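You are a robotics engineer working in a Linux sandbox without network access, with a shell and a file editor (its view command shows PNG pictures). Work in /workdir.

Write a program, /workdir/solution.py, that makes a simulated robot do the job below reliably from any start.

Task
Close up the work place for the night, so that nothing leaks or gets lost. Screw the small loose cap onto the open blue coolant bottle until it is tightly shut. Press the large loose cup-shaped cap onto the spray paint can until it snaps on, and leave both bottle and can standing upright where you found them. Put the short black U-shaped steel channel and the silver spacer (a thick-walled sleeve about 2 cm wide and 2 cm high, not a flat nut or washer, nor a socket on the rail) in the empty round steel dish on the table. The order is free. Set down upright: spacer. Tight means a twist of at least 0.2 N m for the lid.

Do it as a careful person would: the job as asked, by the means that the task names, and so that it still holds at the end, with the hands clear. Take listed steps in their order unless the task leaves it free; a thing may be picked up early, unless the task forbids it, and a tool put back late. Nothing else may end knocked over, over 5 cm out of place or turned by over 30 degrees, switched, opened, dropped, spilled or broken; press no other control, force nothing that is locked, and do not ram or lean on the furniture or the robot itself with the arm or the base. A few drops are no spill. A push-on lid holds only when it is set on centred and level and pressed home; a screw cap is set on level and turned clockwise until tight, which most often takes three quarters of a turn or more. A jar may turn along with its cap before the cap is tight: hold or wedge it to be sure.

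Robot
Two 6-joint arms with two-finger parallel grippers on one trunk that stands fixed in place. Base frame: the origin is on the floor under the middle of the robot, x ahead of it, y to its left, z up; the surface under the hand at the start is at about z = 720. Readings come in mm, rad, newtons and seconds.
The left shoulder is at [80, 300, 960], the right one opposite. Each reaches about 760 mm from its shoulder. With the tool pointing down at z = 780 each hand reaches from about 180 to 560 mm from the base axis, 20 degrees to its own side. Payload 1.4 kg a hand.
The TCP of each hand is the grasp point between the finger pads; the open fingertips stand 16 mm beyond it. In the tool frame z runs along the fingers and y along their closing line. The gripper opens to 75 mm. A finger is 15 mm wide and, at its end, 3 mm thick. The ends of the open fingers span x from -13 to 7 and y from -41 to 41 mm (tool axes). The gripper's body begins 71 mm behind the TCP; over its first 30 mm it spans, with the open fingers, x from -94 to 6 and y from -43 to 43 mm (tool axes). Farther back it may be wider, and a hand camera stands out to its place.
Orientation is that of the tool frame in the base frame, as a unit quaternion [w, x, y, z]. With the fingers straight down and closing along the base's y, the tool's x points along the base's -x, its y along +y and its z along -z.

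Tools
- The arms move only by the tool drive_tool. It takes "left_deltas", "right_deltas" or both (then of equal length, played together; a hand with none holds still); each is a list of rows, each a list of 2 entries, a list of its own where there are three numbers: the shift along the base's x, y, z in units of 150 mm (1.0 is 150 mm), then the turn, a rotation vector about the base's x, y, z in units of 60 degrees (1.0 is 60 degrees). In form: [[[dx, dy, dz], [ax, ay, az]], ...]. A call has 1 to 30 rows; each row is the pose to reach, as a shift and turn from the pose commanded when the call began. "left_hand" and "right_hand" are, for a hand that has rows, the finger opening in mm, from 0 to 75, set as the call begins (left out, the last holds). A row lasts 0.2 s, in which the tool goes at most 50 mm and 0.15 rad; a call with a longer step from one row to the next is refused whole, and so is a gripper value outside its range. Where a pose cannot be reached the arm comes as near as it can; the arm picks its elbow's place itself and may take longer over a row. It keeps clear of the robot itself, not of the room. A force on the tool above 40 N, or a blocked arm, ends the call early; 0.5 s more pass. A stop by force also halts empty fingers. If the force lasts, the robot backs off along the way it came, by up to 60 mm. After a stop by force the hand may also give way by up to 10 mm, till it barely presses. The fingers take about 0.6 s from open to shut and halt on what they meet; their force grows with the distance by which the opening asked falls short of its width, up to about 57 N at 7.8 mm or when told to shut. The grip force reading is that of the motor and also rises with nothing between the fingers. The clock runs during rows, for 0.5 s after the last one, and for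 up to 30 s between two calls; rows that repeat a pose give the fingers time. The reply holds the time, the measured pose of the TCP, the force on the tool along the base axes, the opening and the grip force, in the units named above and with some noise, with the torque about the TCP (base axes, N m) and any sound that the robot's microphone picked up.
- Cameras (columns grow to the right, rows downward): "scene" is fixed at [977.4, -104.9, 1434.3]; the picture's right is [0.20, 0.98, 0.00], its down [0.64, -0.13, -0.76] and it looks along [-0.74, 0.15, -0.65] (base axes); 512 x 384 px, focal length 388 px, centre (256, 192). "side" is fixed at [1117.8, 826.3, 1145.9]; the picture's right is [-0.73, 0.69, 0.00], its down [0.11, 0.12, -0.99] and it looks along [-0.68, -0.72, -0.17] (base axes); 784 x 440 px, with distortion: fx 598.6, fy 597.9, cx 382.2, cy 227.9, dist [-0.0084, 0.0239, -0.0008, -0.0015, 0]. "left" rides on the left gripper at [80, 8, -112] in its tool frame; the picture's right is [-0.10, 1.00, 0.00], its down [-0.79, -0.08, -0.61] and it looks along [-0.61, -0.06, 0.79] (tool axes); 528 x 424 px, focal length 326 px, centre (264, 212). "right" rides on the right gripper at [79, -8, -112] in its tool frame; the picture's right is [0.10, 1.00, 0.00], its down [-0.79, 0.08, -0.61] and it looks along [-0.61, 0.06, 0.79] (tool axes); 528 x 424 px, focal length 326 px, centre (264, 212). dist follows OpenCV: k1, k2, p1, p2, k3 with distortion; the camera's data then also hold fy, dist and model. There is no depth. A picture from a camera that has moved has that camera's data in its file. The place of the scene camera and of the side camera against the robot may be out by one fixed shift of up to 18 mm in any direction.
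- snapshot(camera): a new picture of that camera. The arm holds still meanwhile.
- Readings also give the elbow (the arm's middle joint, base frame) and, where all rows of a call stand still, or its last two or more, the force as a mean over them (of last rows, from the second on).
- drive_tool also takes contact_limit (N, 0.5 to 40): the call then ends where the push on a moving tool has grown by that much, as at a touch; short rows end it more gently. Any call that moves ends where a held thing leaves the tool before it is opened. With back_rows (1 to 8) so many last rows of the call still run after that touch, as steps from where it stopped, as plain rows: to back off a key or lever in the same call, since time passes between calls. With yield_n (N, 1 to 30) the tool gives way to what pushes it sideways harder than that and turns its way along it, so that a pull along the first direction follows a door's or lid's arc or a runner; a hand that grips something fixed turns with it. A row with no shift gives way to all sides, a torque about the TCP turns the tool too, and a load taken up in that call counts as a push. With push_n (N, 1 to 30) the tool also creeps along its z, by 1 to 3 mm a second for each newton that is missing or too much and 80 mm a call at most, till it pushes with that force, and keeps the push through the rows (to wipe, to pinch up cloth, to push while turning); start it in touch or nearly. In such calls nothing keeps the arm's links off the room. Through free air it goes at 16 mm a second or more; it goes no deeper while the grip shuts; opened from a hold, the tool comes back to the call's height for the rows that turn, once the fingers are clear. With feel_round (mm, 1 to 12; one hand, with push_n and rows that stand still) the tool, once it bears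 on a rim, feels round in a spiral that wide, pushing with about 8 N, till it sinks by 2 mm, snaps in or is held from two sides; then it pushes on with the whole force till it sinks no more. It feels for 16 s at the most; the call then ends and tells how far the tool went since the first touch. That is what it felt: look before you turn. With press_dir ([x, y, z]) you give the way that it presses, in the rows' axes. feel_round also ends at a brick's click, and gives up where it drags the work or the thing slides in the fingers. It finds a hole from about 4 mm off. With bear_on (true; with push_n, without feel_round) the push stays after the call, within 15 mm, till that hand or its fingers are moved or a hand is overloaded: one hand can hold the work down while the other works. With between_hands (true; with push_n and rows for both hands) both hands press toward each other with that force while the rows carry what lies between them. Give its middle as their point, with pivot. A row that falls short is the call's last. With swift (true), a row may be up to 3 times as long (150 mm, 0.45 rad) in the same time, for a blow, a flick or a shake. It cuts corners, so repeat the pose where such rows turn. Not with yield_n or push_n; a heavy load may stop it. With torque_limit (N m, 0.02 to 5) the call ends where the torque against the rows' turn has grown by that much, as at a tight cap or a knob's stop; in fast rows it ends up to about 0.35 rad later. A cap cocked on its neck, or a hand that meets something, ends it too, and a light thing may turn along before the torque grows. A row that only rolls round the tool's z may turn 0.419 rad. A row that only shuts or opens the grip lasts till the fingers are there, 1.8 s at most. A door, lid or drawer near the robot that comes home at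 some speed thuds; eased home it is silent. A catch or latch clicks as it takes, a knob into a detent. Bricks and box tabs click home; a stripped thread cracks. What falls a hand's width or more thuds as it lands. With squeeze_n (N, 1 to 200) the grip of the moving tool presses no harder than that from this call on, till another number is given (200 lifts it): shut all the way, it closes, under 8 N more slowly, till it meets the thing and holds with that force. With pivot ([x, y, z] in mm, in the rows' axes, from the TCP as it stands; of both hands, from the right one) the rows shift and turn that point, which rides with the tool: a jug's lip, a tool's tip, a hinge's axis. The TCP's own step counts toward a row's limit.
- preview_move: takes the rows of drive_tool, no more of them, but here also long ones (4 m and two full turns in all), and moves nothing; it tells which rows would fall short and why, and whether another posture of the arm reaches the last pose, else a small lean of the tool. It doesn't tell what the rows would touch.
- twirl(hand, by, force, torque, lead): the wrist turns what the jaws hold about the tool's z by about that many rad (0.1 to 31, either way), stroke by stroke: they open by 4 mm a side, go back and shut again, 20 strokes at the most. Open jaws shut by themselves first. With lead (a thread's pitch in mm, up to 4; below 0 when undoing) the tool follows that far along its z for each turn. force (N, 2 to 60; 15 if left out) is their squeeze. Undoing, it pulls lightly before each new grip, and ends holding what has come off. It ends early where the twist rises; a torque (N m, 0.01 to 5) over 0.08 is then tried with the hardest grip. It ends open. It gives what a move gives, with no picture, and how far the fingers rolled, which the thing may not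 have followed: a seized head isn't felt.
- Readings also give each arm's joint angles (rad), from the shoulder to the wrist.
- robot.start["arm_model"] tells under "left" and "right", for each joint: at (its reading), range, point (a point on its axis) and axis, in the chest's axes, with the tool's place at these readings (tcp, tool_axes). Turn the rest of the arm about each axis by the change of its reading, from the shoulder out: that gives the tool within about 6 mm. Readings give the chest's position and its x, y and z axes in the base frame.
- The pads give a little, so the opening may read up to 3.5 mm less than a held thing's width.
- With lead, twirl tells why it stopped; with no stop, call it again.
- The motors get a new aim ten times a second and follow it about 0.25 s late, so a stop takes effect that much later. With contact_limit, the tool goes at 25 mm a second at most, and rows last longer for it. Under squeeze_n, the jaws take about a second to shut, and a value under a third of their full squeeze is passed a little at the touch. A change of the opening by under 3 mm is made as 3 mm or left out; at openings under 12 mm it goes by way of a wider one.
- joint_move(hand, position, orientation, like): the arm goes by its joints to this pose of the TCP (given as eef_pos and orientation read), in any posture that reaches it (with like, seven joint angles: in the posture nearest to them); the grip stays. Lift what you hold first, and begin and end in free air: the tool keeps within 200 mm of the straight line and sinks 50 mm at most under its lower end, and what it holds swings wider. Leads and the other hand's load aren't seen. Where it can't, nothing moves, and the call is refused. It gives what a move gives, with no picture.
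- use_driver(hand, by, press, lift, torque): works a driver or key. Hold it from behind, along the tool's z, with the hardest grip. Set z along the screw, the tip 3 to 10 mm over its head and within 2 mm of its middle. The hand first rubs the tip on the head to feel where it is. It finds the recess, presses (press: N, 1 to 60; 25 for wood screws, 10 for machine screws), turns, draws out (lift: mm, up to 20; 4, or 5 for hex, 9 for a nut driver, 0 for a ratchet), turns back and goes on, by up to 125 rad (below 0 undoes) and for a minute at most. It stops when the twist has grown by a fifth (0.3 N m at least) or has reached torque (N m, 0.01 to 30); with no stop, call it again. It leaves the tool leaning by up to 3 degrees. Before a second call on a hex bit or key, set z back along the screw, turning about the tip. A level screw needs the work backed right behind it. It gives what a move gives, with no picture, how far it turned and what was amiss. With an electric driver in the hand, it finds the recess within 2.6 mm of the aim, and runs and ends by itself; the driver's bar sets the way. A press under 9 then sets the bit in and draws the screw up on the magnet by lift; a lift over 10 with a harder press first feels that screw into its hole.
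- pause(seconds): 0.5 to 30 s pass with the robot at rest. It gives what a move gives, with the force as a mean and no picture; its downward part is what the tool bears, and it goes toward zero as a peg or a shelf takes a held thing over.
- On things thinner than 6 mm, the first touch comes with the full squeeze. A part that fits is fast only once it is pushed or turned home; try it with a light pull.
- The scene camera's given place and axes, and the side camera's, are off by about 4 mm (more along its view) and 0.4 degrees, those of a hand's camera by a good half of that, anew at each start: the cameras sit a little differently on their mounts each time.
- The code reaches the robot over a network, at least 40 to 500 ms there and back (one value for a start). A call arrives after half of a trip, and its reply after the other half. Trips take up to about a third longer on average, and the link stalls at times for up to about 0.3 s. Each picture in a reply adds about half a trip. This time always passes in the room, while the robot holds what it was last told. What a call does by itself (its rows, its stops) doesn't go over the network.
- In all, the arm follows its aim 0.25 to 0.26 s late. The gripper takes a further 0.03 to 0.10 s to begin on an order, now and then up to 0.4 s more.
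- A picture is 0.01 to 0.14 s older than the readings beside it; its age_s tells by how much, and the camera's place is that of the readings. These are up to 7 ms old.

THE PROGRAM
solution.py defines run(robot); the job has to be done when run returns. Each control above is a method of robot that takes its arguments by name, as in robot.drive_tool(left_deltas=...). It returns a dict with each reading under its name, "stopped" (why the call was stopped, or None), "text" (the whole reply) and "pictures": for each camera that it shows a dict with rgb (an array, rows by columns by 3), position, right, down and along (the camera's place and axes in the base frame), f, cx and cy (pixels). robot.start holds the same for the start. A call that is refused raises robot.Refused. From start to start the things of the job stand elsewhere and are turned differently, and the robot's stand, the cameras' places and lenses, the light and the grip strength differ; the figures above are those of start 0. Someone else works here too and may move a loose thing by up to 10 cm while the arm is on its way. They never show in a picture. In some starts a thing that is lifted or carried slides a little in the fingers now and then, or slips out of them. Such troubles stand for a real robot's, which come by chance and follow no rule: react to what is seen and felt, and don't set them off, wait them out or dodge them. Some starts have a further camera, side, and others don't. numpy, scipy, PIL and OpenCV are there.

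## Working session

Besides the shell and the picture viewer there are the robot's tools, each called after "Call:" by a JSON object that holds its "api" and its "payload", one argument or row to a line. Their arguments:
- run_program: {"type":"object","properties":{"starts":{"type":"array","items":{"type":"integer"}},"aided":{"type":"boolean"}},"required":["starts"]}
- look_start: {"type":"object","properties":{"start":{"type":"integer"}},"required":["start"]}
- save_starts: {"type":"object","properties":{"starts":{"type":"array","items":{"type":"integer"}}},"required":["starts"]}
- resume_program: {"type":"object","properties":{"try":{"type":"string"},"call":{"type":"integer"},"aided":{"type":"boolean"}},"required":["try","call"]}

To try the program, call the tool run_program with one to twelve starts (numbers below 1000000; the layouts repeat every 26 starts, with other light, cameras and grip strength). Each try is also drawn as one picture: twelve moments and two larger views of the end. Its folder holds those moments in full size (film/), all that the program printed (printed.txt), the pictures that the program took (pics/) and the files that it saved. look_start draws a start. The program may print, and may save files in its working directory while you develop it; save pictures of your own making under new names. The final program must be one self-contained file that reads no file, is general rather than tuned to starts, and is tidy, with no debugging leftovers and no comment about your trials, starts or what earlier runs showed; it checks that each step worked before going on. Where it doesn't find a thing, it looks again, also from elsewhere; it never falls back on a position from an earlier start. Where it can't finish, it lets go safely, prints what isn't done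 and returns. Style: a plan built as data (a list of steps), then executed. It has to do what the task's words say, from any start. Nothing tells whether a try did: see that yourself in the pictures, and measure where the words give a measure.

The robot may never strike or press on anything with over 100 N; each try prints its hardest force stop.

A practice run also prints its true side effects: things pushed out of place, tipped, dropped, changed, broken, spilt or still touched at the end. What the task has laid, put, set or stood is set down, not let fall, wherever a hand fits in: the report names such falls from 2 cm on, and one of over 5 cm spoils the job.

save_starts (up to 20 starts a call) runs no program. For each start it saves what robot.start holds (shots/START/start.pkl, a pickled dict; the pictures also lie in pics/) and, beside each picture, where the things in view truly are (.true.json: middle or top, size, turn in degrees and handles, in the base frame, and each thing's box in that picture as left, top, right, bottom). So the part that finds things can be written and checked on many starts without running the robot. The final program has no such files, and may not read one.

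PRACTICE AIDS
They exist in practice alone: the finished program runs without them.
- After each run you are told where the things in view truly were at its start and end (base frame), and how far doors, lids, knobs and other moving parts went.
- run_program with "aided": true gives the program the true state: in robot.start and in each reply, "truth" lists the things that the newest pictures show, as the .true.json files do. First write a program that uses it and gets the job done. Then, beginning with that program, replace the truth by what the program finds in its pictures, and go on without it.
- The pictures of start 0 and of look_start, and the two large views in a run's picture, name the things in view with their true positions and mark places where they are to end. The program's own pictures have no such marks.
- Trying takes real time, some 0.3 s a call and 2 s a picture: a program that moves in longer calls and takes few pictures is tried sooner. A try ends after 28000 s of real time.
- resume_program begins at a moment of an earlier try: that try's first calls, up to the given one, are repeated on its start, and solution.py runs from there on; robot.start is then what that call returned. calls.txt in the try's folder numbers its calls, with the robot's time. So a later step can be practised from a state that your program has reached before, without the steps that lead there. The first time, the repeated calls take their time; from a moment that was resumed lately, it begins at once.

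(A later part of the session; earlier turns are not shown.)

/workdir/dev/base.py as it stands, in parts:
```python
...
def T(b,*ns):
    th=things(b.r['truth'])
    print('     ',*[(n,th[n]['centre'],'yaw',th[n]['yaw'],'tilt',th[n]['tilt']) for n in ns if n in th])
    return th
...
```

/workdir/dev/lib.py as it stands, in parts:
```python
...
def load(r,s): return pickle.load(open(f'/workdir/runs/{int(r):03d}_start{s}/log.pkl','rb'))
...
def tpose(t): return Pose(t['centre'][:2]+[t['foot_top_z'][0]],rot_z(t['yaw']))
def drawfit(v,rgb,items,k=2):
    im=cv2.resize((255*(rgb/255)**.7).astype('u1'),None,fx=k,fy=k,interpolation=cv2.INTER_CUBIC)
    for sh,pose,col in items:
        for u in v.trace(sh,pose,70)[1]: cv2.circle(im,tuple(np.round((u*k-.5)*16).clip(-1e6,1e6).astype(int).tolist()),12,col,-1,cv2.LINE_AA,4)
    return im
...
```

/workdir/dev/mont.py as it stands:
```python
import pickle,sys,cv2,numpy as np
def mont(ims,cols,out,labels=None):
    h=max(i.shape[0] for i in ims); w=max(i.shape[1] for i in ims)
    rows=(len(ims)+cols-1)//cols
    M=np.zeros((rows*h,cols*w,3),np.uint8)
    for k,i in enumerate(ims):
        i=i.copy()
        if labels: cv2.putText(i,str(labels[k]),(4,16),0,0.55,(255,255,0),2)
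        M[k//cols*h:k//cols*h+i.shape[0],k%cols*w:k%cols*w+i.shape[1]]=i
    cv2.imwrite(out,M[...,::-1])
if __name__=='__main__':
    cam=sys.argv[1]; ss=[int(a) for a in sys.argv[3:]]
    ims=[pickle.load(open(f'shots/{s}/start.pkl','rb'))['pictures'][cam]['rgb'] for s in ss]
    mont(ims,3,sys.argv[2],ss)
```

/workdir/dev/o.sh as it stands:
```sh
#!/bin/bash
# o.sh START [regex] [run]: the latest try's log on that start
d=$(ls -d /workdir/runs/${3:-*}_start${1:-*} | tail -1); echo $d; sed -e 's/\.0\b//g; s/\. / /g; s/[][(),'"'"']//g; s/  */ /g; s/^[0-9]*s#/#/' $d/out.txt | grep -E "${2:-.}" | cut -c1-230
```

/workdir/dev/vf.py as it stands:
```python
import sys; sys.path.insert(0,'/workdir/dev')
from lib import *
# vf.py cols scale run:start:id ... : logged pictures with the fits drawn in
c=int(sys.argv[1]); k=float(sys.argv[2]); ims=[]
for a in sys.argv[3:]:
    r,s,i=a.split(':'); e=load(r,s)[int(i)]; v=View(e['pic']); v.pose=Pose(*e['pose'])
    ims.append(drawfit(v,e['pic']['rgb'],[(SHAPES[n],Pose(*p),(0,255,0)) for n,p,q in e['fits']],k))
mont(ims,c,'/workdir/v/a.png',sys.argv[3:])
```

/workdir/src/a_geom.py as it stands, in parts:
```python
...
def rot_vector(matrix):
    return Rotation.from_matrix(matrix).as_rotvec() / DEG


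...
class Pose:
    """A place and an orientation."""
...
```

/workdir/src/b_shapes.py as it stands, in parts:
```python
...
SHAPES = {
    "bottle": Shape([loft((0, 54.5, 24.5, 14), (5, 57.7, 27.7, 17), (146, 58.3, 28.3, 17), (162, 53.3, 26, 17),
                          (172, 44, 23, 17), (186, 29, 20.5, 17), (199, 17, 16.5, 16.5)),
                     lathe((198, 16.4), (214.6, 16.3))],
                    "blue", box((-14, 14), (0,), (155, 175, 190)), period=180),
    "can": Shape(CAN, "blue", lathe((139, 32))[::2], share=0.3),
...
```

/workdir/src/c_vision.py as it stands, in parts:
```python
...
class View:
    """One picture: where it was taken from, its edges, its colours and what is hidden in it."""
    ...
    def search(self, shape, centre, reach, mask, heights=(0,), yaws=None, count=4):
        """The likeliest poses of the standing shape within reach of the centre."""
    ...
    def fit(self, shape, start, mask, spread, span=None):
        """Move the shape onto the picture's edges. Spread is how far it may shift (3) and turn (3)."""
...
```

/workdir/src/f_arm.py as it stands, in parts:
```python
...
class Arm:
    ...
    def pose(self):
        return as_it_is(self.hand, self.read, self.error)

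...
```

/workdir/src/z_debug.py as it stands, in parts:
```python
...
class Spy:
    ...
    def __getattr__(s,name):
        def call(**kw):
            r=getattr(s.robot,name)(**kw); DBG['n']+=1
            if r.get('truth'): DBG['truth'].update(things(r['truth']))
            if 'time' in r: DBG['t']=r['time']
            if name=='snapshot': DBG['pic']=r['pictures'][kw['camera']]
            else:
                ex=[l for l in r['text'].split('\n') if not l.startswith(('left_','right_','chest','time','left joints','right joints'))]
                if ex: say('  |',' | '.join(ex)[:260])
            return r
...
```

```bash
cd /workdir; for s in 0 2 3 4 6 7; do dev/o.sh $s 'FAIL|Not|\| [^h]|thud|neck|hold|tight|Error|refound|line [0-9]|end' ; done
```

```text
/workdir/runs/027_start0
#122 hold 396.4 211.5 831.1 goal 424.1 214.8 834.4 -1.5 5.3 -5.8 is 424 215 834.4 w 55.8 T431 223 720 y-159 t0
#124 29 look l bottle FAILED 429.2 225.2 720.7 y18 q0.42 s0.75 T431 223 720 y-159 t0
Not done: screw the cap onto the bottle the bottles neck is not to be seen.
#124 end; cpu 38
/workdir/runs/027_start2
#1 | left hand out of reach approached as far as the arm can: row 4 row 4: joint 4 at its end 1 is at the shoulder; short by 16 mm and 0 rad
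#32 | stopped in row 9 left hand: the held thing left the tool; the commanded pose is now the measured one
Not done: put the channel in the dish the left arm stopped in row 9 left hand: the held thing left the tool; the commanded pose is now the measured one.
#32 end; cpu 28
/workdir/runs/027_start3
Not done: screw the cap onto the bottle the left arm has no free way.
#116 end; cpu 34
/workdir/runs/027_start4
#40 12 look l channel FAILED 545.6 -53.5 734.4 y56 q0.53 s0.60 T566 -56 734 y55 t0
Not done: put the channel in the dish the channel does not stand in the dish.
Not done: put the channel in the dish there is no way to take the channel and go on with it.
#131 hold 445 227.7 834.7 goal 452.6 243.5 850.1 -1.9 1.3 -0.3 is 452.6 243.2 849.8 w 55.9 T460 258 720 y70 t0
#133 neck 457.6 257 947.8 q0.65 rel -1.5 -1.6 -45.3 true -1 -1.
#140 neck 456.6 255.4 950.4 q0.55 rel 4.4 -5.8 -34 true 7 -4.
#158 | stops so far: 1 | stopped in row 1 left hand: the arm was blocked hand on the other arm; the commanded pose is now the measured one
Not done: screw the cap onto the bottle the left arm stopped in row 1 left hand: the arm was blocked hand on the other arm; the commanded pose is now the measured one.
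#159 | stops so far: 1
#160 | stops so far: 1
#161 | stops so far: 1
#162 | stops so far: 1
#163 | stops so far: 1
#164 | stops so far: 1
#165 | stops so far: 1
#166 | stops so far: 1
#167 | stops so far: 1
#168 | stops so far: 1
#169 | stops so far: 1
#170 | stops so far: 1
#171 | stops so far: 1
#172 31 look l cap FAILED T462 261 927 y-155 t0
#173 | stops so far: 1
#174 | stops so far: 1
#176 | stops so far: 1
#178 | stops so far: 1
#180 | stops so far: 1
#182 | stops so far: 1
#184 | stops so far: 1
#187 | stops so far: 1
#189 | stops so far: 1
#191 | stops so far: 1
#193 | stops so far: 1
#195 | stops so far: 1
#197 | stops so far: 1
Not done: screw the cap onto the bottle the cap is nowhere to be seen.
#200 | stops so far: 1
#201 | stops so far: 1
#202 | stops so far: 1
#203 | stops so far: 1
#204 | stops so far: 1
#205 | stops so far: 1
#206 | stops so far: 1
#207 | stops so far: 1
#207 end; cpu 43
/workdir/runs/027_start6
#138 hold 450.4 74.8 839.3 goal 476.6 96.3 856.4 0.5 1.1 -1 is 476.8 96.1 856.4 w 56.2 T483 100 720 y42 t0
#140 31 look l bottle FAILED 475.8 97.4 729.9 y35 q0.48 s0.49 T483 100 720 y42 t0
Not done: screw the cap onto the bottle the bottles neck is not to be seen.
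#140 end; cpu 40
/workdir/runs/027_start7
#142 hold 416 130.2 829.2 goal 445.9 144.8 838.1 -0.4 0.8 5.8 is 445.6 145 837.8 w 56.4 T443 155 720 y-132 t1
#144 31 look l bottle FAILED 440.2 155.3 719.7 y41 q0.45 s0.56 T443 155 720 y-132 t1
Not done: screw the cap onto the bottle the bottles neck is not to be seen.
#144 end; cpu 42
```

```bash
cd /workdir; sed -i "s/if not l.startswith(('left_'/if not l.startswith(('stops so far','left_'/" src/z_debug.py; python - <<'E'
import sys; sys.path.insert(0,'/workdir/dev')
from lib import *
ims=[]
for s,ids in ((6,(29,30,31)),(7,(29,30,31))):
    L=load(27,s)
    for i in ids:
        e=L[i]; v=View(e['pic']); v.pose=Pose(*e['pose']); T=tpose(e['truth']['bottle'])
        it=[(SHAPES['bottle'],T,(255,255,0))]
        if e['cam']=='right':
            f=v.search(SHAPES['bottle'],T.p,30,v.open,heights=(-16,-8,0,8,16),yaws=[T.yaw-6,T.yaw,T.yaw+6]); f=max((v.fit(SHAPES['bottle'],p,v.open,[25,25,10,5,5,15]) for p in f),key=lambda x:x.merit)
            print(s,i,f.pose.p-T.p,rot_vector(f.pose.R@T.R.T),f.quality); it.append((SHAPES['bottle'],f.pose,(0,255,0)))
        it+=[(SHAPES[n],Pose(*p),(0,255,0)) for n,p,q in e['fits']]
        ims.append(drawfit(v,e['pic']['rgb'],it,1))
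mont(ims,3,'/workdir/v/a.png',['']*6)
E
dev/o.sh 4 | sed -n '8,12p;38,60p'; dev/o.sh 3 | tail -5
```

```text
6 29 [ 6.5 12.4 12.2] [-0.1  1.9  3.6] 0.7669125943845236
6 30 [18.8 15.9 -3. ] [ 2.  -1.4 -7.3] 0.7024792993021579
7 29 [14.4  7.8 -6.5] [ 0.7 -0.8 -0.9] 0.787768392012402
7 30 [21.3 17.7  8.5] [-0.6  0.9  3.8] 0.8196508544109596
#32 10 look l dish 541.3 -51.6 721.8 y-0 q0.62 s0.36 T543 -35 720 y120 t0
#34 11 load channel pinch -0.5 -8.6 15.7 tilt26.5 q0.61 w47.6 557.7 -60.2 749 T559 -49 734 y55 t10
#36 touch 15 T565 -55 734 y55 t13
#36 release T565 -55 734 y55 t13
#39 let go channelT566 -56 734 y55 t0
#104 let go cupT 407 -211 867 y-24 t0
#105 spot 459.7 259.5 720 71 stay
#110 23 look l cap 536.4 196.1 727.3 y0 q0.90 s1.00 T540 200 720 y-90 t0
#113 24 look l cap 536.5 196.9 727.6 y0 q0.89 s1.00 T540 200 720 y-90 t0
#114 at cap left h18 t15 l0 o68 0.2 0.4 0.4 T540 200 720 y-90 t0
#118 25 load cap pinch 0.6 -0.2 18.3 tilt16.2 q0.93 w38.6 532.4 198 758.3 T536 201 750 y-90 t1
#121 26 load cap pinch 1.1 -0.1 17.8 tilt15.4 q0.80 w38.6 462.4 257.3 1001 T463 254 993 y-114 t1
#121 26 look l bottle 457.7 261.1 725.8 y69 q0.82 s0.60 T460 258 720 y70 t0
#131 hold 445 227.7 834.7 goal 452.6 243.5 850.1 -1.9 1.3 -0.3 is 452.6 243.2 849.8 w 55.9 T460 258 720 y70 t0
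#133 29 load cap pinch 0.7 -0.1 18.2 tilt16.4 q0.98 w38.6 459.1 258.6 993.1 T461 259 986 y-69 t1
#133 29 look l bottle 457.6 257.1 724.8 y67 q0.63 s0.66 T460 258 720 y70 t0
#133 neck 457.6 257 947.8 q0.65 rel -1.5 -1.6 -45.3 true -1 -1.
#138 touch 2.6 T456 262 943 y-66 t2
#140 30 load cap pinch 1.8 0.2 18.1 tilt16.3 q0.97 w38.4 452.2 261.2 984.3 T454 262 976 y-66 t2
#140 30 look l bottle 457.8 256.8 724.5 y67 q0.60 s0.69 T461 258 720 y70 t0
#140 neck 456.6 255.4 950.4 q0.55 rel 4.4 -5.8 -34 true 7 -4.
#146 touch -0.6 T459 258 927 y-66 t0
#146 seated 39 T459 258 927 y-66 t0 T460 258 720 y70 t0
#158 | stops so far: 1 | stopped in row 1 left hand: the arm was blocked hand on the other arm; the commanded pose is now the measured one
Not done: screw the cap onto the bottle the left arm stopped in row 1 left hand: the arm was blocked hand on the other arm; the commanded pose is now the measured one.
#159 | stops so far: 1
#160 | stops so far: 1
#161 | stops so far: 1
#110 25 look l cap 591.2 203.4 726.3 y-0 q0.93 s1.00 T590 200 720 y-90 t0
#112 at cap left h-55 t20 l0 o68 -0.3 0.5 -2.4 T590 200 720 y-90 t0
#116 26 load cap pinch -0.5 0.6 14.6 tilt19.8 q0.87 w38.9 588.7 204.7 759.7 T588 201 752 y-90 t1
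Not done: screw the cap onto the bottle the left arm has no free way.
#116 end; cpu 34
```

View /workdir/v/a.png

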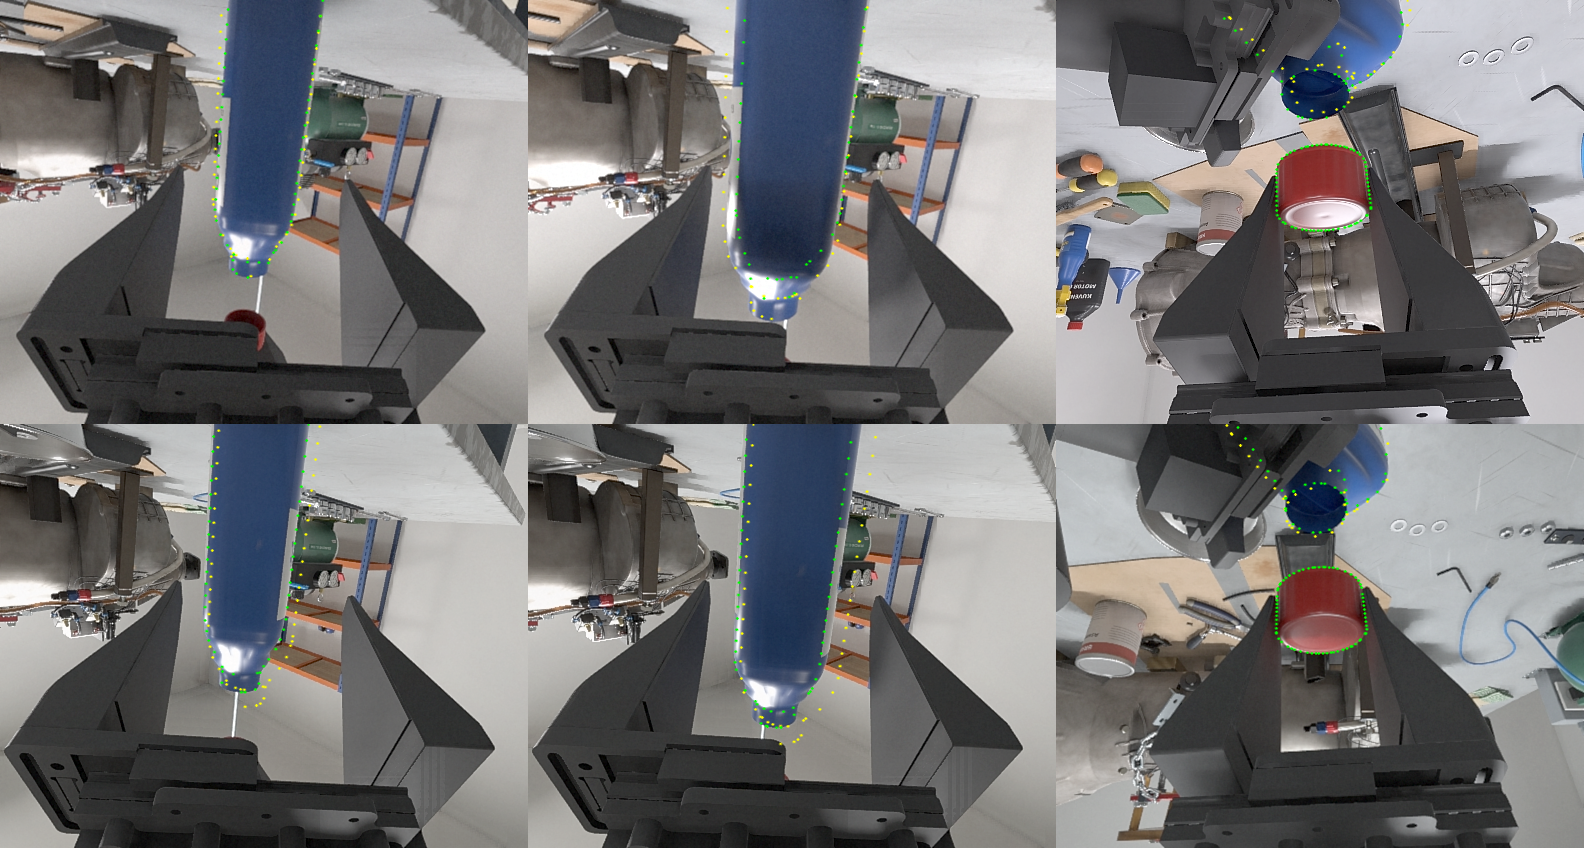

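```bash
cd /workdir; grep -h "look . dish" runs/027*/out.txt | cut -c1-110; python dev/vf.py 3 0.8 $(for s in 0 3 4 6 7; do echo 27:$s:$(grep "look . dish" runs/027_start$s/out.txt | head -1 | sed 's/.* \[\([0-9]*\)\] look.*/\1/'); done) 27:4:12
```

```text
81s#33   [10] look r dish  [567.2 -41.3 715.8] y-0 q0.92 s0.38 T[562 -40 720] y83 t0
147s#60   [16] look r dish  [565.8 -42.8 718. ] y0 q0.80 s0.79 T[562 -40 720] y83 t0
88s#38   [11] look l dish  [612.   33.7 723.6] y-0 q0.90 s0.33 T[607  36 720] y-82 t0
146s#64   [17] look l dish  [610.5  37.5 724.6] y-0 q0.81 s0.79 T[607  36 720] y-82 t0
74s#32   [10] look l dish  [541.3 -51.6 721.8] y-0 q0.62 s0.36 T[543 -35 720] y120 t0
146s#71   [16] look l dish  [543.4 -44.8 724.2] y0 q0.84 s0.66 T[543 -35 720] y120 t0
81s#31   [10] look r dish  [ 647.7 -108.5  721.5] y0 q0.81 s0.44 T[ 648 -108  720] y-149 t0
135s#55   [16] look r dish  [ 651.  -109.1  719.7] y0 q0.80 s0.90 T[ 648 -108  720] y-149 t0
81s#32   [10] look r dish  [615.2  30.4 717.6] y0 q0.74 s0.63 T[614  32 720] y163 t0
136s#56   [16] look l dish  [617.3  31.9 720.8] y-0 q0.87 s0.51 T[614  32 720] y163 t0
```

View /workdir/v/a.png

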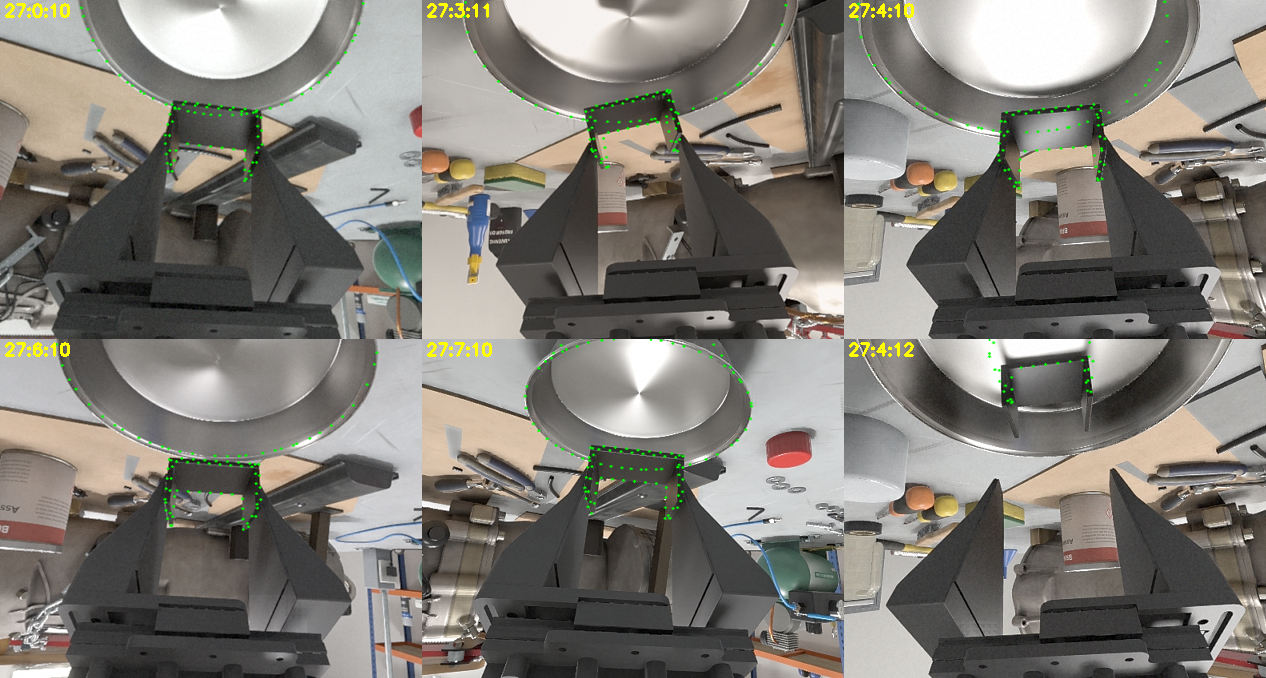

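```bash
cd /workdir; wc -l src/*.py; cat src/a_geom.py src/b_shapes.py src/c_vision.py
```

```text
   99 src/a_geom.py
  115 src/b_shapes.py
  174 src/c_vision.py
   70 src/d_kin.py
   56 src/e_calib.py
  164 src/f_arm.py
  259 src/g_room.py
  196 src/h_plan.py
  309 src/i_job.py
   77 src/z_debug.py
 1519 total
"""Close up the work place: fill the dish, cap the spray can, screw the coolant bottle shut.

Lengths are in mm, angles in degrees unless a name or a comment says otherwise.
"""
import collections
import functools
import heapq
import itertools

import cv2
import numpy as np
from scipy.optimize import least_squares
from scipy.spatial import ConvexHull
from scipy.spatial.transform import Rotation

TABLE = 720.0
UP = np.array([0.0, 0.0, 1.0])
SIDE = {"left": 1, "right": -1}
DEG = np.pi / 180


class Trouble(Exception):
    """A step could not be done or did not work."""


# ---------------------------------------------------------------- geometry

def rot_x(angle):
    c, s = np.cos(angle * DEG), np.sin(angle * DEG)
    return np.array([[1, 0, 0], [0, c, -s], [0, s, c]])


def rot_y(angle):
    c, s = np.cos(angle * DEG), np.sin(angle * DEG)
    return np.array([[c, 0, s], [0, 1, 0], [-s, 0, c]])


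def rot_z(angle):
    c, s = np.cos(angle * DEG), np.sin(angle * DEG)
    return np.array([[c, -s, 0], [s, c, 0], [0, 0, 1]])


def rot(vector):
    return cv2.Rodrigues(np.asarray(vector, float) * DEG)[0]


def rot_vector(matrix):
    return Rotation.from_matrix(matrix).as_rotvec() / DEG


def norm(vector):
    return np.linalg.norm(vector, axis=-1)


def bearing(vector):
    return np.arctan2(vector[1], vector[0]) / DEG


def wrap(angle, period=360):
    return (angle + period / 2) % period - period / 2


class Pose:
    """A place and an orientation."""

    def __init__(self, p, R=np.eye(3)):
        self.p, self.R = np.array(p, float), R

    def __matmul__(self, other):
        return Pose(self.out(other.p), self.R @ other.R)

    def inverse(self):
        return Pose(-self.p @ self.R, self.R.T)

    def out(self, points):
        return points @ self.R.T + self.p

    def into(self, points):
        return (points - self.p) @ self.R

    def shifted(self, shift):
        return Pose(self.p + shift, self.R)

    def turned(self, turn, centre):
        return Pose(centre + turn @ (self.p - centre), turn @ self.R)

    def toward(self, other, part):
        turn = rot(part * rot_vector(other.R @ self.R.T))
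        return Pose(self.p + part * (other.p - self.p), turn @ self.R)

    @property
    def yaw(self):
        return bearing(self.R[:, 0])

    @property
    def lean(self):
        return np.arccos(np.clip(self.R[2, 2], -1, 1)) / DEG


# ---------------------------------------------------------------- shapes

def box(xs, ys, zs):
    return np.array(list(itertools.product(xs, ys, zs)), float)


def loft(*sections):
    """Points on rounded rectangles, each given as height, half length, half width, corner radius."""
    angle = (np.arange(32) + 0.5) * np.pi / 16
    c, s = np.cos(angle), np.sin(angle)
    return np.vstack([np.c_[np.sign(c) * (a - r) + r * c, np.sign(s) * (b - r) + r * s, np.full(32, z)]
                      for z, a, b, r in sections])


def lathe(*profile):
    return loft(*[(z, r, r, r) for z, r in profile])


class Solid:
    """A convex body with its faces and edges."""

    def __init__(self, points):
        hull = ConvexHull(points)
        self.points = points[hull.vertices]
        self.planes = np.unique(hull.equations.round(4), axis=0)
        ends, faces = [], []
        for i, neighbours in enumerate(hull.neighbors):
            for k, j in enumerate(neighbours):
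                pair = hull.equations[[i, j], :3]
                if j > i and pair[0] @ pair[1] < 0.99999:
                    ends.append(points[np.delete(hull.simplices[i], k)])
                    faces.append(pair)
        self.ends, self.faces = np.array(ends), np.array(faces)
        self.sharp = (self.faces[:, 0] * self.faces[:, 1]).sum(1) < 0.5

    def edges(self, eye):
        """The edges that show from the eye, and which of them are on the silhouette."""
        front = (self.faces * (eye - self.ends[:, :1])).sum(2) > 0
        rim = front[:, 0] != front[:, 1]
        shown = rim | (self.sharp & front[:, 0])
        return self.ends[shown], rim[shown]

    def hides(self, points, eye):
        depth = points @ self.planes[:, :3].T + self.planes[:, 3] + 0.2
        rate = (eye - points) @ self.planes[:, :3].T + 1e-9
        cut = -depth / rate
        return np.where(rate < 0, cut, 0).max(1).clip(0) < np.where(rate > 0, cut, 1).min(1)


class Shape:
    """A thing made of convex bodies; its origin is the middle of its foot."""

    def __init__(self, bodies, colour, spots, share=0.7, period=0, inner=0.5):
        self.solids = [Solid(points) for points in bodies]
        self.points = np.vstack([solid.points for solid in self.solids])
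        self.height = self.points[:, 2].max()
        self.radius = norm(self.points[:, :2]).max()
        self.colour, self.spots, self.share = colour, spots, share    # so many of the spots have this colour
        self.period = period    # the turn after which it looks the same; 0 if it is round
        self.inner = inner      # the weight of edges within the silhouette

    def distance(self, points):
        return np.min([(points @ solid.planes[:, :3].T + solid.planes[:, 3]).max(1) for solid in self.solids], axis=0)

    def outline(self, eye, count):
        """Evenly spread points on the visible edges, with their directions and weights."""
        parts = [solid.edges(eye) for solid in self.solids]
        ends, rim = (np.concatenate(column) for column in zip(*parts))
        owner = np.repeat(np.arange(len(parts)), [len(part[1]) for part in parts])
        along, ray = ends[:, 1] - ends[:, 0], ends[:, 0] - eye
        length = norm(np.cross(along, ray)) / norm(ray) ** 2 * (rim | (self.inner > 0))
        total = np.cumsum(length)
        at = (np.arange(count) + 0.5) / count * total[-1]
        i = np.searchsorted(total, at)
        points = ends[i, 1] - along[i] * ((total[i] - at) / length[i])[:, None]
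        keep = np.ones(count, bool)
        for k, solid in enumerate(self.solids if len(parts) > 1 else []):
            keep &= (owner[i] == k) | ~solid.hides(points, eye)
        i = i[keep]
        return points[keep], along[i] / norm(along[i])[:, None], np.where(rim[i], 1.0, self.inner)


CAN = [lathe((2, 31.8), (146, 31.8)), lathe((146, 31.7), (158, 25.6), (166, 17)),
       lathe((164, 16), (169.5, 16)), lathe((168, 7.2), (178.5, 7))]
CAN_FROM_ABOVE = Shape(CAN, "any", lathe((158, 20))[::8])
NECK = Shape([lathe((200, 16.4), (214.6, 16.3))], "blue", box((-7, 7), (-7, 7), (210,)), inner=1.0)
SHAPES = {
    "bottle": Shape([loft((0, 54.5, 24.5, 14), (5, 57.7, 27.7, 17), (146, 58.3, 28.3, 17), (162, 53.3, 26, 17),
                          (172, 44, 23, 17), (186, 29, 20.5, 17), (199, 17, 16.5, 16.5)),
                     lathe((198, 16.4), (214.6, 16.3))],
                    "blue", box((-14, 14), (0,), (155, 175, 190)), period=180),
    "can": Shape(CAN, "blue", lathe((139, 32))[::2], share=0.3),
    "dish": Shape([lathe((0, 55.5), (42, 74.4))], "grey", lathe((20, 45))[::4], inner=1.0),
    "cap": Shape([lathe((0, 19.3), (20, 19.3), (21.5, 17.8))], "red", box((-8, 8), (-8, 8), (6, 16)), inner=0),
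    "cup": Shape([lathe((0, 32.4), (46, 30.5), (50, 29.6), (51.5, 27.5))],
                 "plain", box((-14, 14), (-14, 14), (14, 38))),
    "channel": Shape([box((-24, -22), (-17, 17), (0, 26)), box((22, 24), (-17, 17), (0, 26)),
                      box((-23, 23), (-17, 17), (0, 2))],
                     "dark", box((-23, 23), (-9, 9), (8, 18)), share=0.5, period=180),
    "spacer": Shape([lathe((0, 9.9), (20, 9.9)), lathe((20, 3.3), (20.1, 3.3))],
                    "grey", box((-4, 4), (-4, 4), (6, 14)), inner=1.0),
}


def fingers(width):
    """The tips and the roots of both fingers, as convex bodies in the tool frame."""
    waist = box((-25, 6), (0, 9.5), (-9,))
    tip = np.vstack([box((0, 6.3), (0, 4.3), (16,)), waist])
    root = np.vstack([waist, box((-78, 6), (0, 30), (-58, -72))])
    return [(body + [0, width / 2, 0]) * [1, side, 1] for body in (tip, root) for side in (1, -1)]


GRIPPER_BODY = box((-94, 6), (-55, 55), (-66, -101))


# ---------------------------------------------------------------- vision

def soft(value, low, high):
    return np.clip((value - low) / (high - low), 0, 1)


class View:
    """One picture: where it was taken from, its edges, its colours and what is hidden in it."""

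    def __init__(self, picture):
        self.pose = Pose(picture["position"], np.array([picture[k] for k in ("right", "down", "along")]).T)
        self.f, self.centre = picture["f"], np.array([picture["cx"], picture["cy"]], float)
        rgb = cv2.GaussianBlur(picture["rgb"].astype(np.float32), (0, 0), 0.7)
        grey = rgb[(np.ptp(rgb, axis=2) < 0.25 * rgb.max(2)) & (rgb.mean(2) > np.percentile(rgb.mean(2), 50))]
        self.rgb = rgb / np.median(grey if len(grey) else rgb.reshape(-1, 3), axis=0).clip(1)
        self.open = np.ones(rgb.shape[:2], np.uint8)
        self.fields = {}

    def project(self, points):
        local = self.pose.into(points)
        return local[..., :2] / np.maximum(local[..., 2:], 1.0) * self.f + self.centre

    def cover(self, mask, points, margin=2):
        if (self.pose.into(points)[:, 2] > 5).all():
            hull = cv2.convexHull(self.project(points).clip(-9000, 9000).astype(np.int32))
            cv2.fillConvexPoly(mask, hull, 0)
            cv2.polylines(mask, [hull], True, 0, 2 * margin + 1)

    @staticmethod
    def sample(image, pixels):
        """The picture's values at these places; zero outside it."""
        flat = pixels.astype(np.float32).reshape(-1, pixels.shape[-2], 2) - 0.5
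        values = [cv2.remap(image, flat[i:i + 30000], None, cv2.INTER_LINEAR) for i in range(0, len(flat), 30000)]
        return np.concatenate(values).reshape(pixels.shape[:-1] + image.shape[2:])

    def gradients(self, blur):
        """The colours' structure tensor against the local brightness: two parts for direction, one for strength."""
        if blur not in self.fields:
            image = cv2.GaussianBlur(self.rgb, (0, 0), blur) if blur else self.rgb
            light = cv2.GaussianBlur(self.rgb.mean(2), (0, 0), 6)[..., None] + 0.15
            gx, gy = (cv2.Scharr(image, -1, *order, scale=(1 + blur) / 32) / light for order in ((1, 0), (0, 1)))
            self.fields[blur] = np.dstack([part.mean(2) for part in (gx * gx - gy * gy, 2 * gx * gy, gx * gx + gy * gy)])
        return self.fields[blur]

    def edges(self, blur):
        """How clearly an edge runs at each pixel and which way, whatever its contrast."""
        if ("edges", blur) not in self.fields:
            tensor = cv2.GaussianBlur(self.gradients(blur), (0, 0), 0.6 + 0.5 * blur)
            self.fields["edges", blur] = tensor[..., :2] / (tensor[..., 2:] + 0.016 ** 2)
        return self.fields["edges", blur]

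    def colour(self, name):
        if name not in self.fields:
            r, g, b = cv2.split(self.rgb)
            top = self.rgb.max(2) + 0.05
            grey = 1 - soft(np.ptp(self.rgb, axis=2) / top, 0.18, 0.33)
            self.fields.update(
                red=soft((r - g) / top, 0.2, 0.4) * (1 - soft((g - b) / (r - g).clip(0.02), 0.15, 0.35)),
                blue=soft((b - r) / top, 0.15, 0.35) * soft((b - g) / top, 0.05, 0.2),
                any=np.ones_like(top),
                dark=1 - soft(top, 0.5, 0.8),
                grey=grey * soft(top, 0.2, 0.35),
                plain=grey * soft(top, 0.3, 0.45) * (1 - soft(np.sqrt(self.gradients(0)[..., 2]), 0.025, 0.06)))
        return self.fields[name]

    def trace(self, shape, pose, count):
        """The shape's visible edges: points in the room, their pixels, normals and weights."""
        points, along, weight = shape.outline(pose.into(self.pose.p), count)
        pixels = self.project(pose.out(points))
        tangent = self.project(pose.out(points + 0.2 * along)) - pixels
        normal = tangent[:, ::-1] * [1, -1] / (norm(tangent)[:, None] + 1e-9)
        return pose.out(points), pixels, normal, weight

    def size(self, shape, pose):
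        """About how many pixels the shape is across."""
        return np.sqrt(2 * shape.radius * max(shape.height, shape.radius)) * self.f / norm(pose.p - self.pose.p)

    def score(self, shape, pose, shifts, mask, blur, count=48):
        """How well the shape, shifted by each of these, fits edges and colours; and how much of it shows."""
        points, _, normal, weight = self.trace(shape, pose, count)
        pixels = self.project(points + shifts[:, None])
        double = np.c_[normal[:, 0] ** 2 - normal[:, 1] ** 2, 2 * normal[:, 0] * normal[:, 1]]
        shown = self.sample(mask, pixels) * (weight / weight.sum())
        match = ((self.sample(self.edges(blur), pixels) * double).sum(2) * shown).sum(1)
        shown = shown.sum(1)
        pixels = self.project(pose.out(shape.spots) + shifts[:, None])
        seen = self.sample(mask, pixels)
        hue = ((self.sample(self.colour(shape.colour), pixels) * seen).sum(1) + 0.1) / (seen.sum(1) + 0.2)
        return match / np.maximum(shown, 0.3) * soft(hue, 0, shape.share), shown

    def search(self, shape, centre, reach, mask, heights=(0,), yaws=None, count=4):
        """The likeliest poses of the standing shape within reach of the centre."""
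        if yaws is None:
            yaws = np.arange(0, shape.period, 12) if shape.period else [0]
        cells = int(np.ceil(reach / 45))
        width = 2 * reach / cells
        found = []
        for cell in itertools.product((np.arange(cells) + 0.5) * width - reach, repeat=2):
            middle = Pose(centre + np.r_[cell, 0])
            pixel, size = self.project(middle.out(UP * shape.height / 2)), self.size(shape, middle)
            spare = (width + shape.radius) * self.f / norm(middle.p - self.pose.p)
            if norm(np.array(cell)) > reach + width / 2 or (abs(pixel - self.centre) > self.centre + spare).any():
                continue
            blur = 0 if size < 30 else 1 if size < 60 else 2 if size < 110 else 4
            steps = int(np.ceil(width / ((2 + blur) * norm(middle.p - self.pose.p) / self.f)))
            line = ((np.arange(steps) + 0.5) / steps - 0.5) * width
            shifts = box(line, line, heights)
            hue = self.sample(self.colour(shape.colour), self.project(middle.out(shape.spots) + shifts[:, None]))
            shifts = shifts[hue.max(1) > 0.3]
            for yaw in yaws if len(shifts) else []:
                pose = Pose(middle.p, rot_z(yaw))
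                match, shown = self.score(shape, pose, shifts, mask, blur)
                match *= np.sqrt(shown)
                found += [(match[i], pose.shifted(shifts[i])) for i in np.argsort(-match)[:20]]
        best = []
        for match, pose in sorted(found, key=lambda entry: -entry[0]):
            if len(best) < count and match > 0.15 and all(
                    norm(self.project(pose.p) - self.project(other.p)) > 0.12 * self.size(shape, pose) + 2
                    or abs(wrap(pose.yaw - other.yaw, 180)) > 30 for other in best):
                best.append(pose)
        return best

    def offsets(self, pixels, normal, span):
        """How far along each normal the nearest clear edge lies, and how clear it is."""
        steps = np.arange(-span - 1, span + 1.1, 0.5)
        tensor = self.sample(self.gradients(0), pixels[:, None] + steps[:, None] * normal[:, None])
        nx, ny = normal[:, :1], normal[:, 1:]
        aligned = tensor[..., 0] * (nx * nx - ny * ny) + tensor[..., 1] * 2 * nx * ny
        strength = np.sqrt(aligned.clip(0))
        before, here, after = strength[:, :-2], strength[:, 1:-1], strength[:, 2:]
        merit = (here >= before) * (here > after) * np.sqrt(here) * np.exp(-0.5 * (steps[1:-1] / span) ** 2)
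        pick = np.arange(len(pixels)), merit.argmax(1)
        vertex = 0.25 * (after[pick] - before[pick]) / (2 * here[pick] - before[pick] - after[pick] + 1e-9)
        clear = here[pick] ** 2 / (tensor[:, 1:-1, 2][pick] + 0.012 ** 2) * (merit[pick] > 0)
        return steps[1:-1][pick[1]] + vertex.clip(-0.5, 0.5), clear

    def fit(self, shape, start, mask, spread, span=None):
        """Move the shape onto the picture's edges. Spread is how far it may shift (3) and turn (3)."""
        pose, state, spread = start, np.zeros(6), np.maximum(spread, 1e-3)
        size = self.size(shape, pose)
        span = span or 2 + size / 25
        for span in np.geomspace(span, 1.5, 5).repeat(2):
            points, pixels, normal, weight = self.trace(shape, pose, int(np.clip(3 * size, 50, 260)))
            offset, clear = self.offsets(pixels, normal, span)
            weight = weight * self.sample(mask, pixels[None])[0]
            moves = [np.tile(axis, (len(points), 1)) for axis in np.eye(3)]
            moves += [np.cross(axis * DEG, points - pose.out(UP * shape.height / 2)) for axis in np.eye(3)]
            slope = np.array([((self.project(points + 0.1 * m) - pixels) * normal).sum(1) * 10 for m in moves]).T
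            step = np.zeros(6)
            for _ in range(3):
                trust = weight * clear / (1 + ((offset - slope @ step) / (0.4 * span)) ** 2) ** 2
                trust *= 30 / len(points) / 0.5 ** 2
                information = slope.T @ (slope * trust[:, None])
                step = np.linalg.solve(information + np.diag(spread ** -2.0),
                                       slope.T @ (trust * offset) - state / spread ** 2)
            state += step
            pose = start.turned(rot(state[3:]), start.out(UP * shape.height / 2)).shifted(state[:3])
        support = (weight * clear * np.exp(-0.5 * (offset / (0.8 + size / 200)) ** 2)).sum() / max(weight.sum(), 1)
        match, shown = self.score(shape, pose, np.zeros((1, 3)), mask, 0 if size < 60 else 1, 120)
        return Sighting(pose, np.sqrt(support * max(match[0], 0)), shown[0], information)


class Sighting:
    """A thing as one picture shows it."""

    def __init__(self, pose, quality, shown, information):
        self.pose, self.quality, self.shown = pose, quality, shown
        self.information = information    # about the shift and the turn of its middle

    @property
    def merit(self):
        return self.quality * min(self.shown / 0.8, 1) ** 0.4
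```

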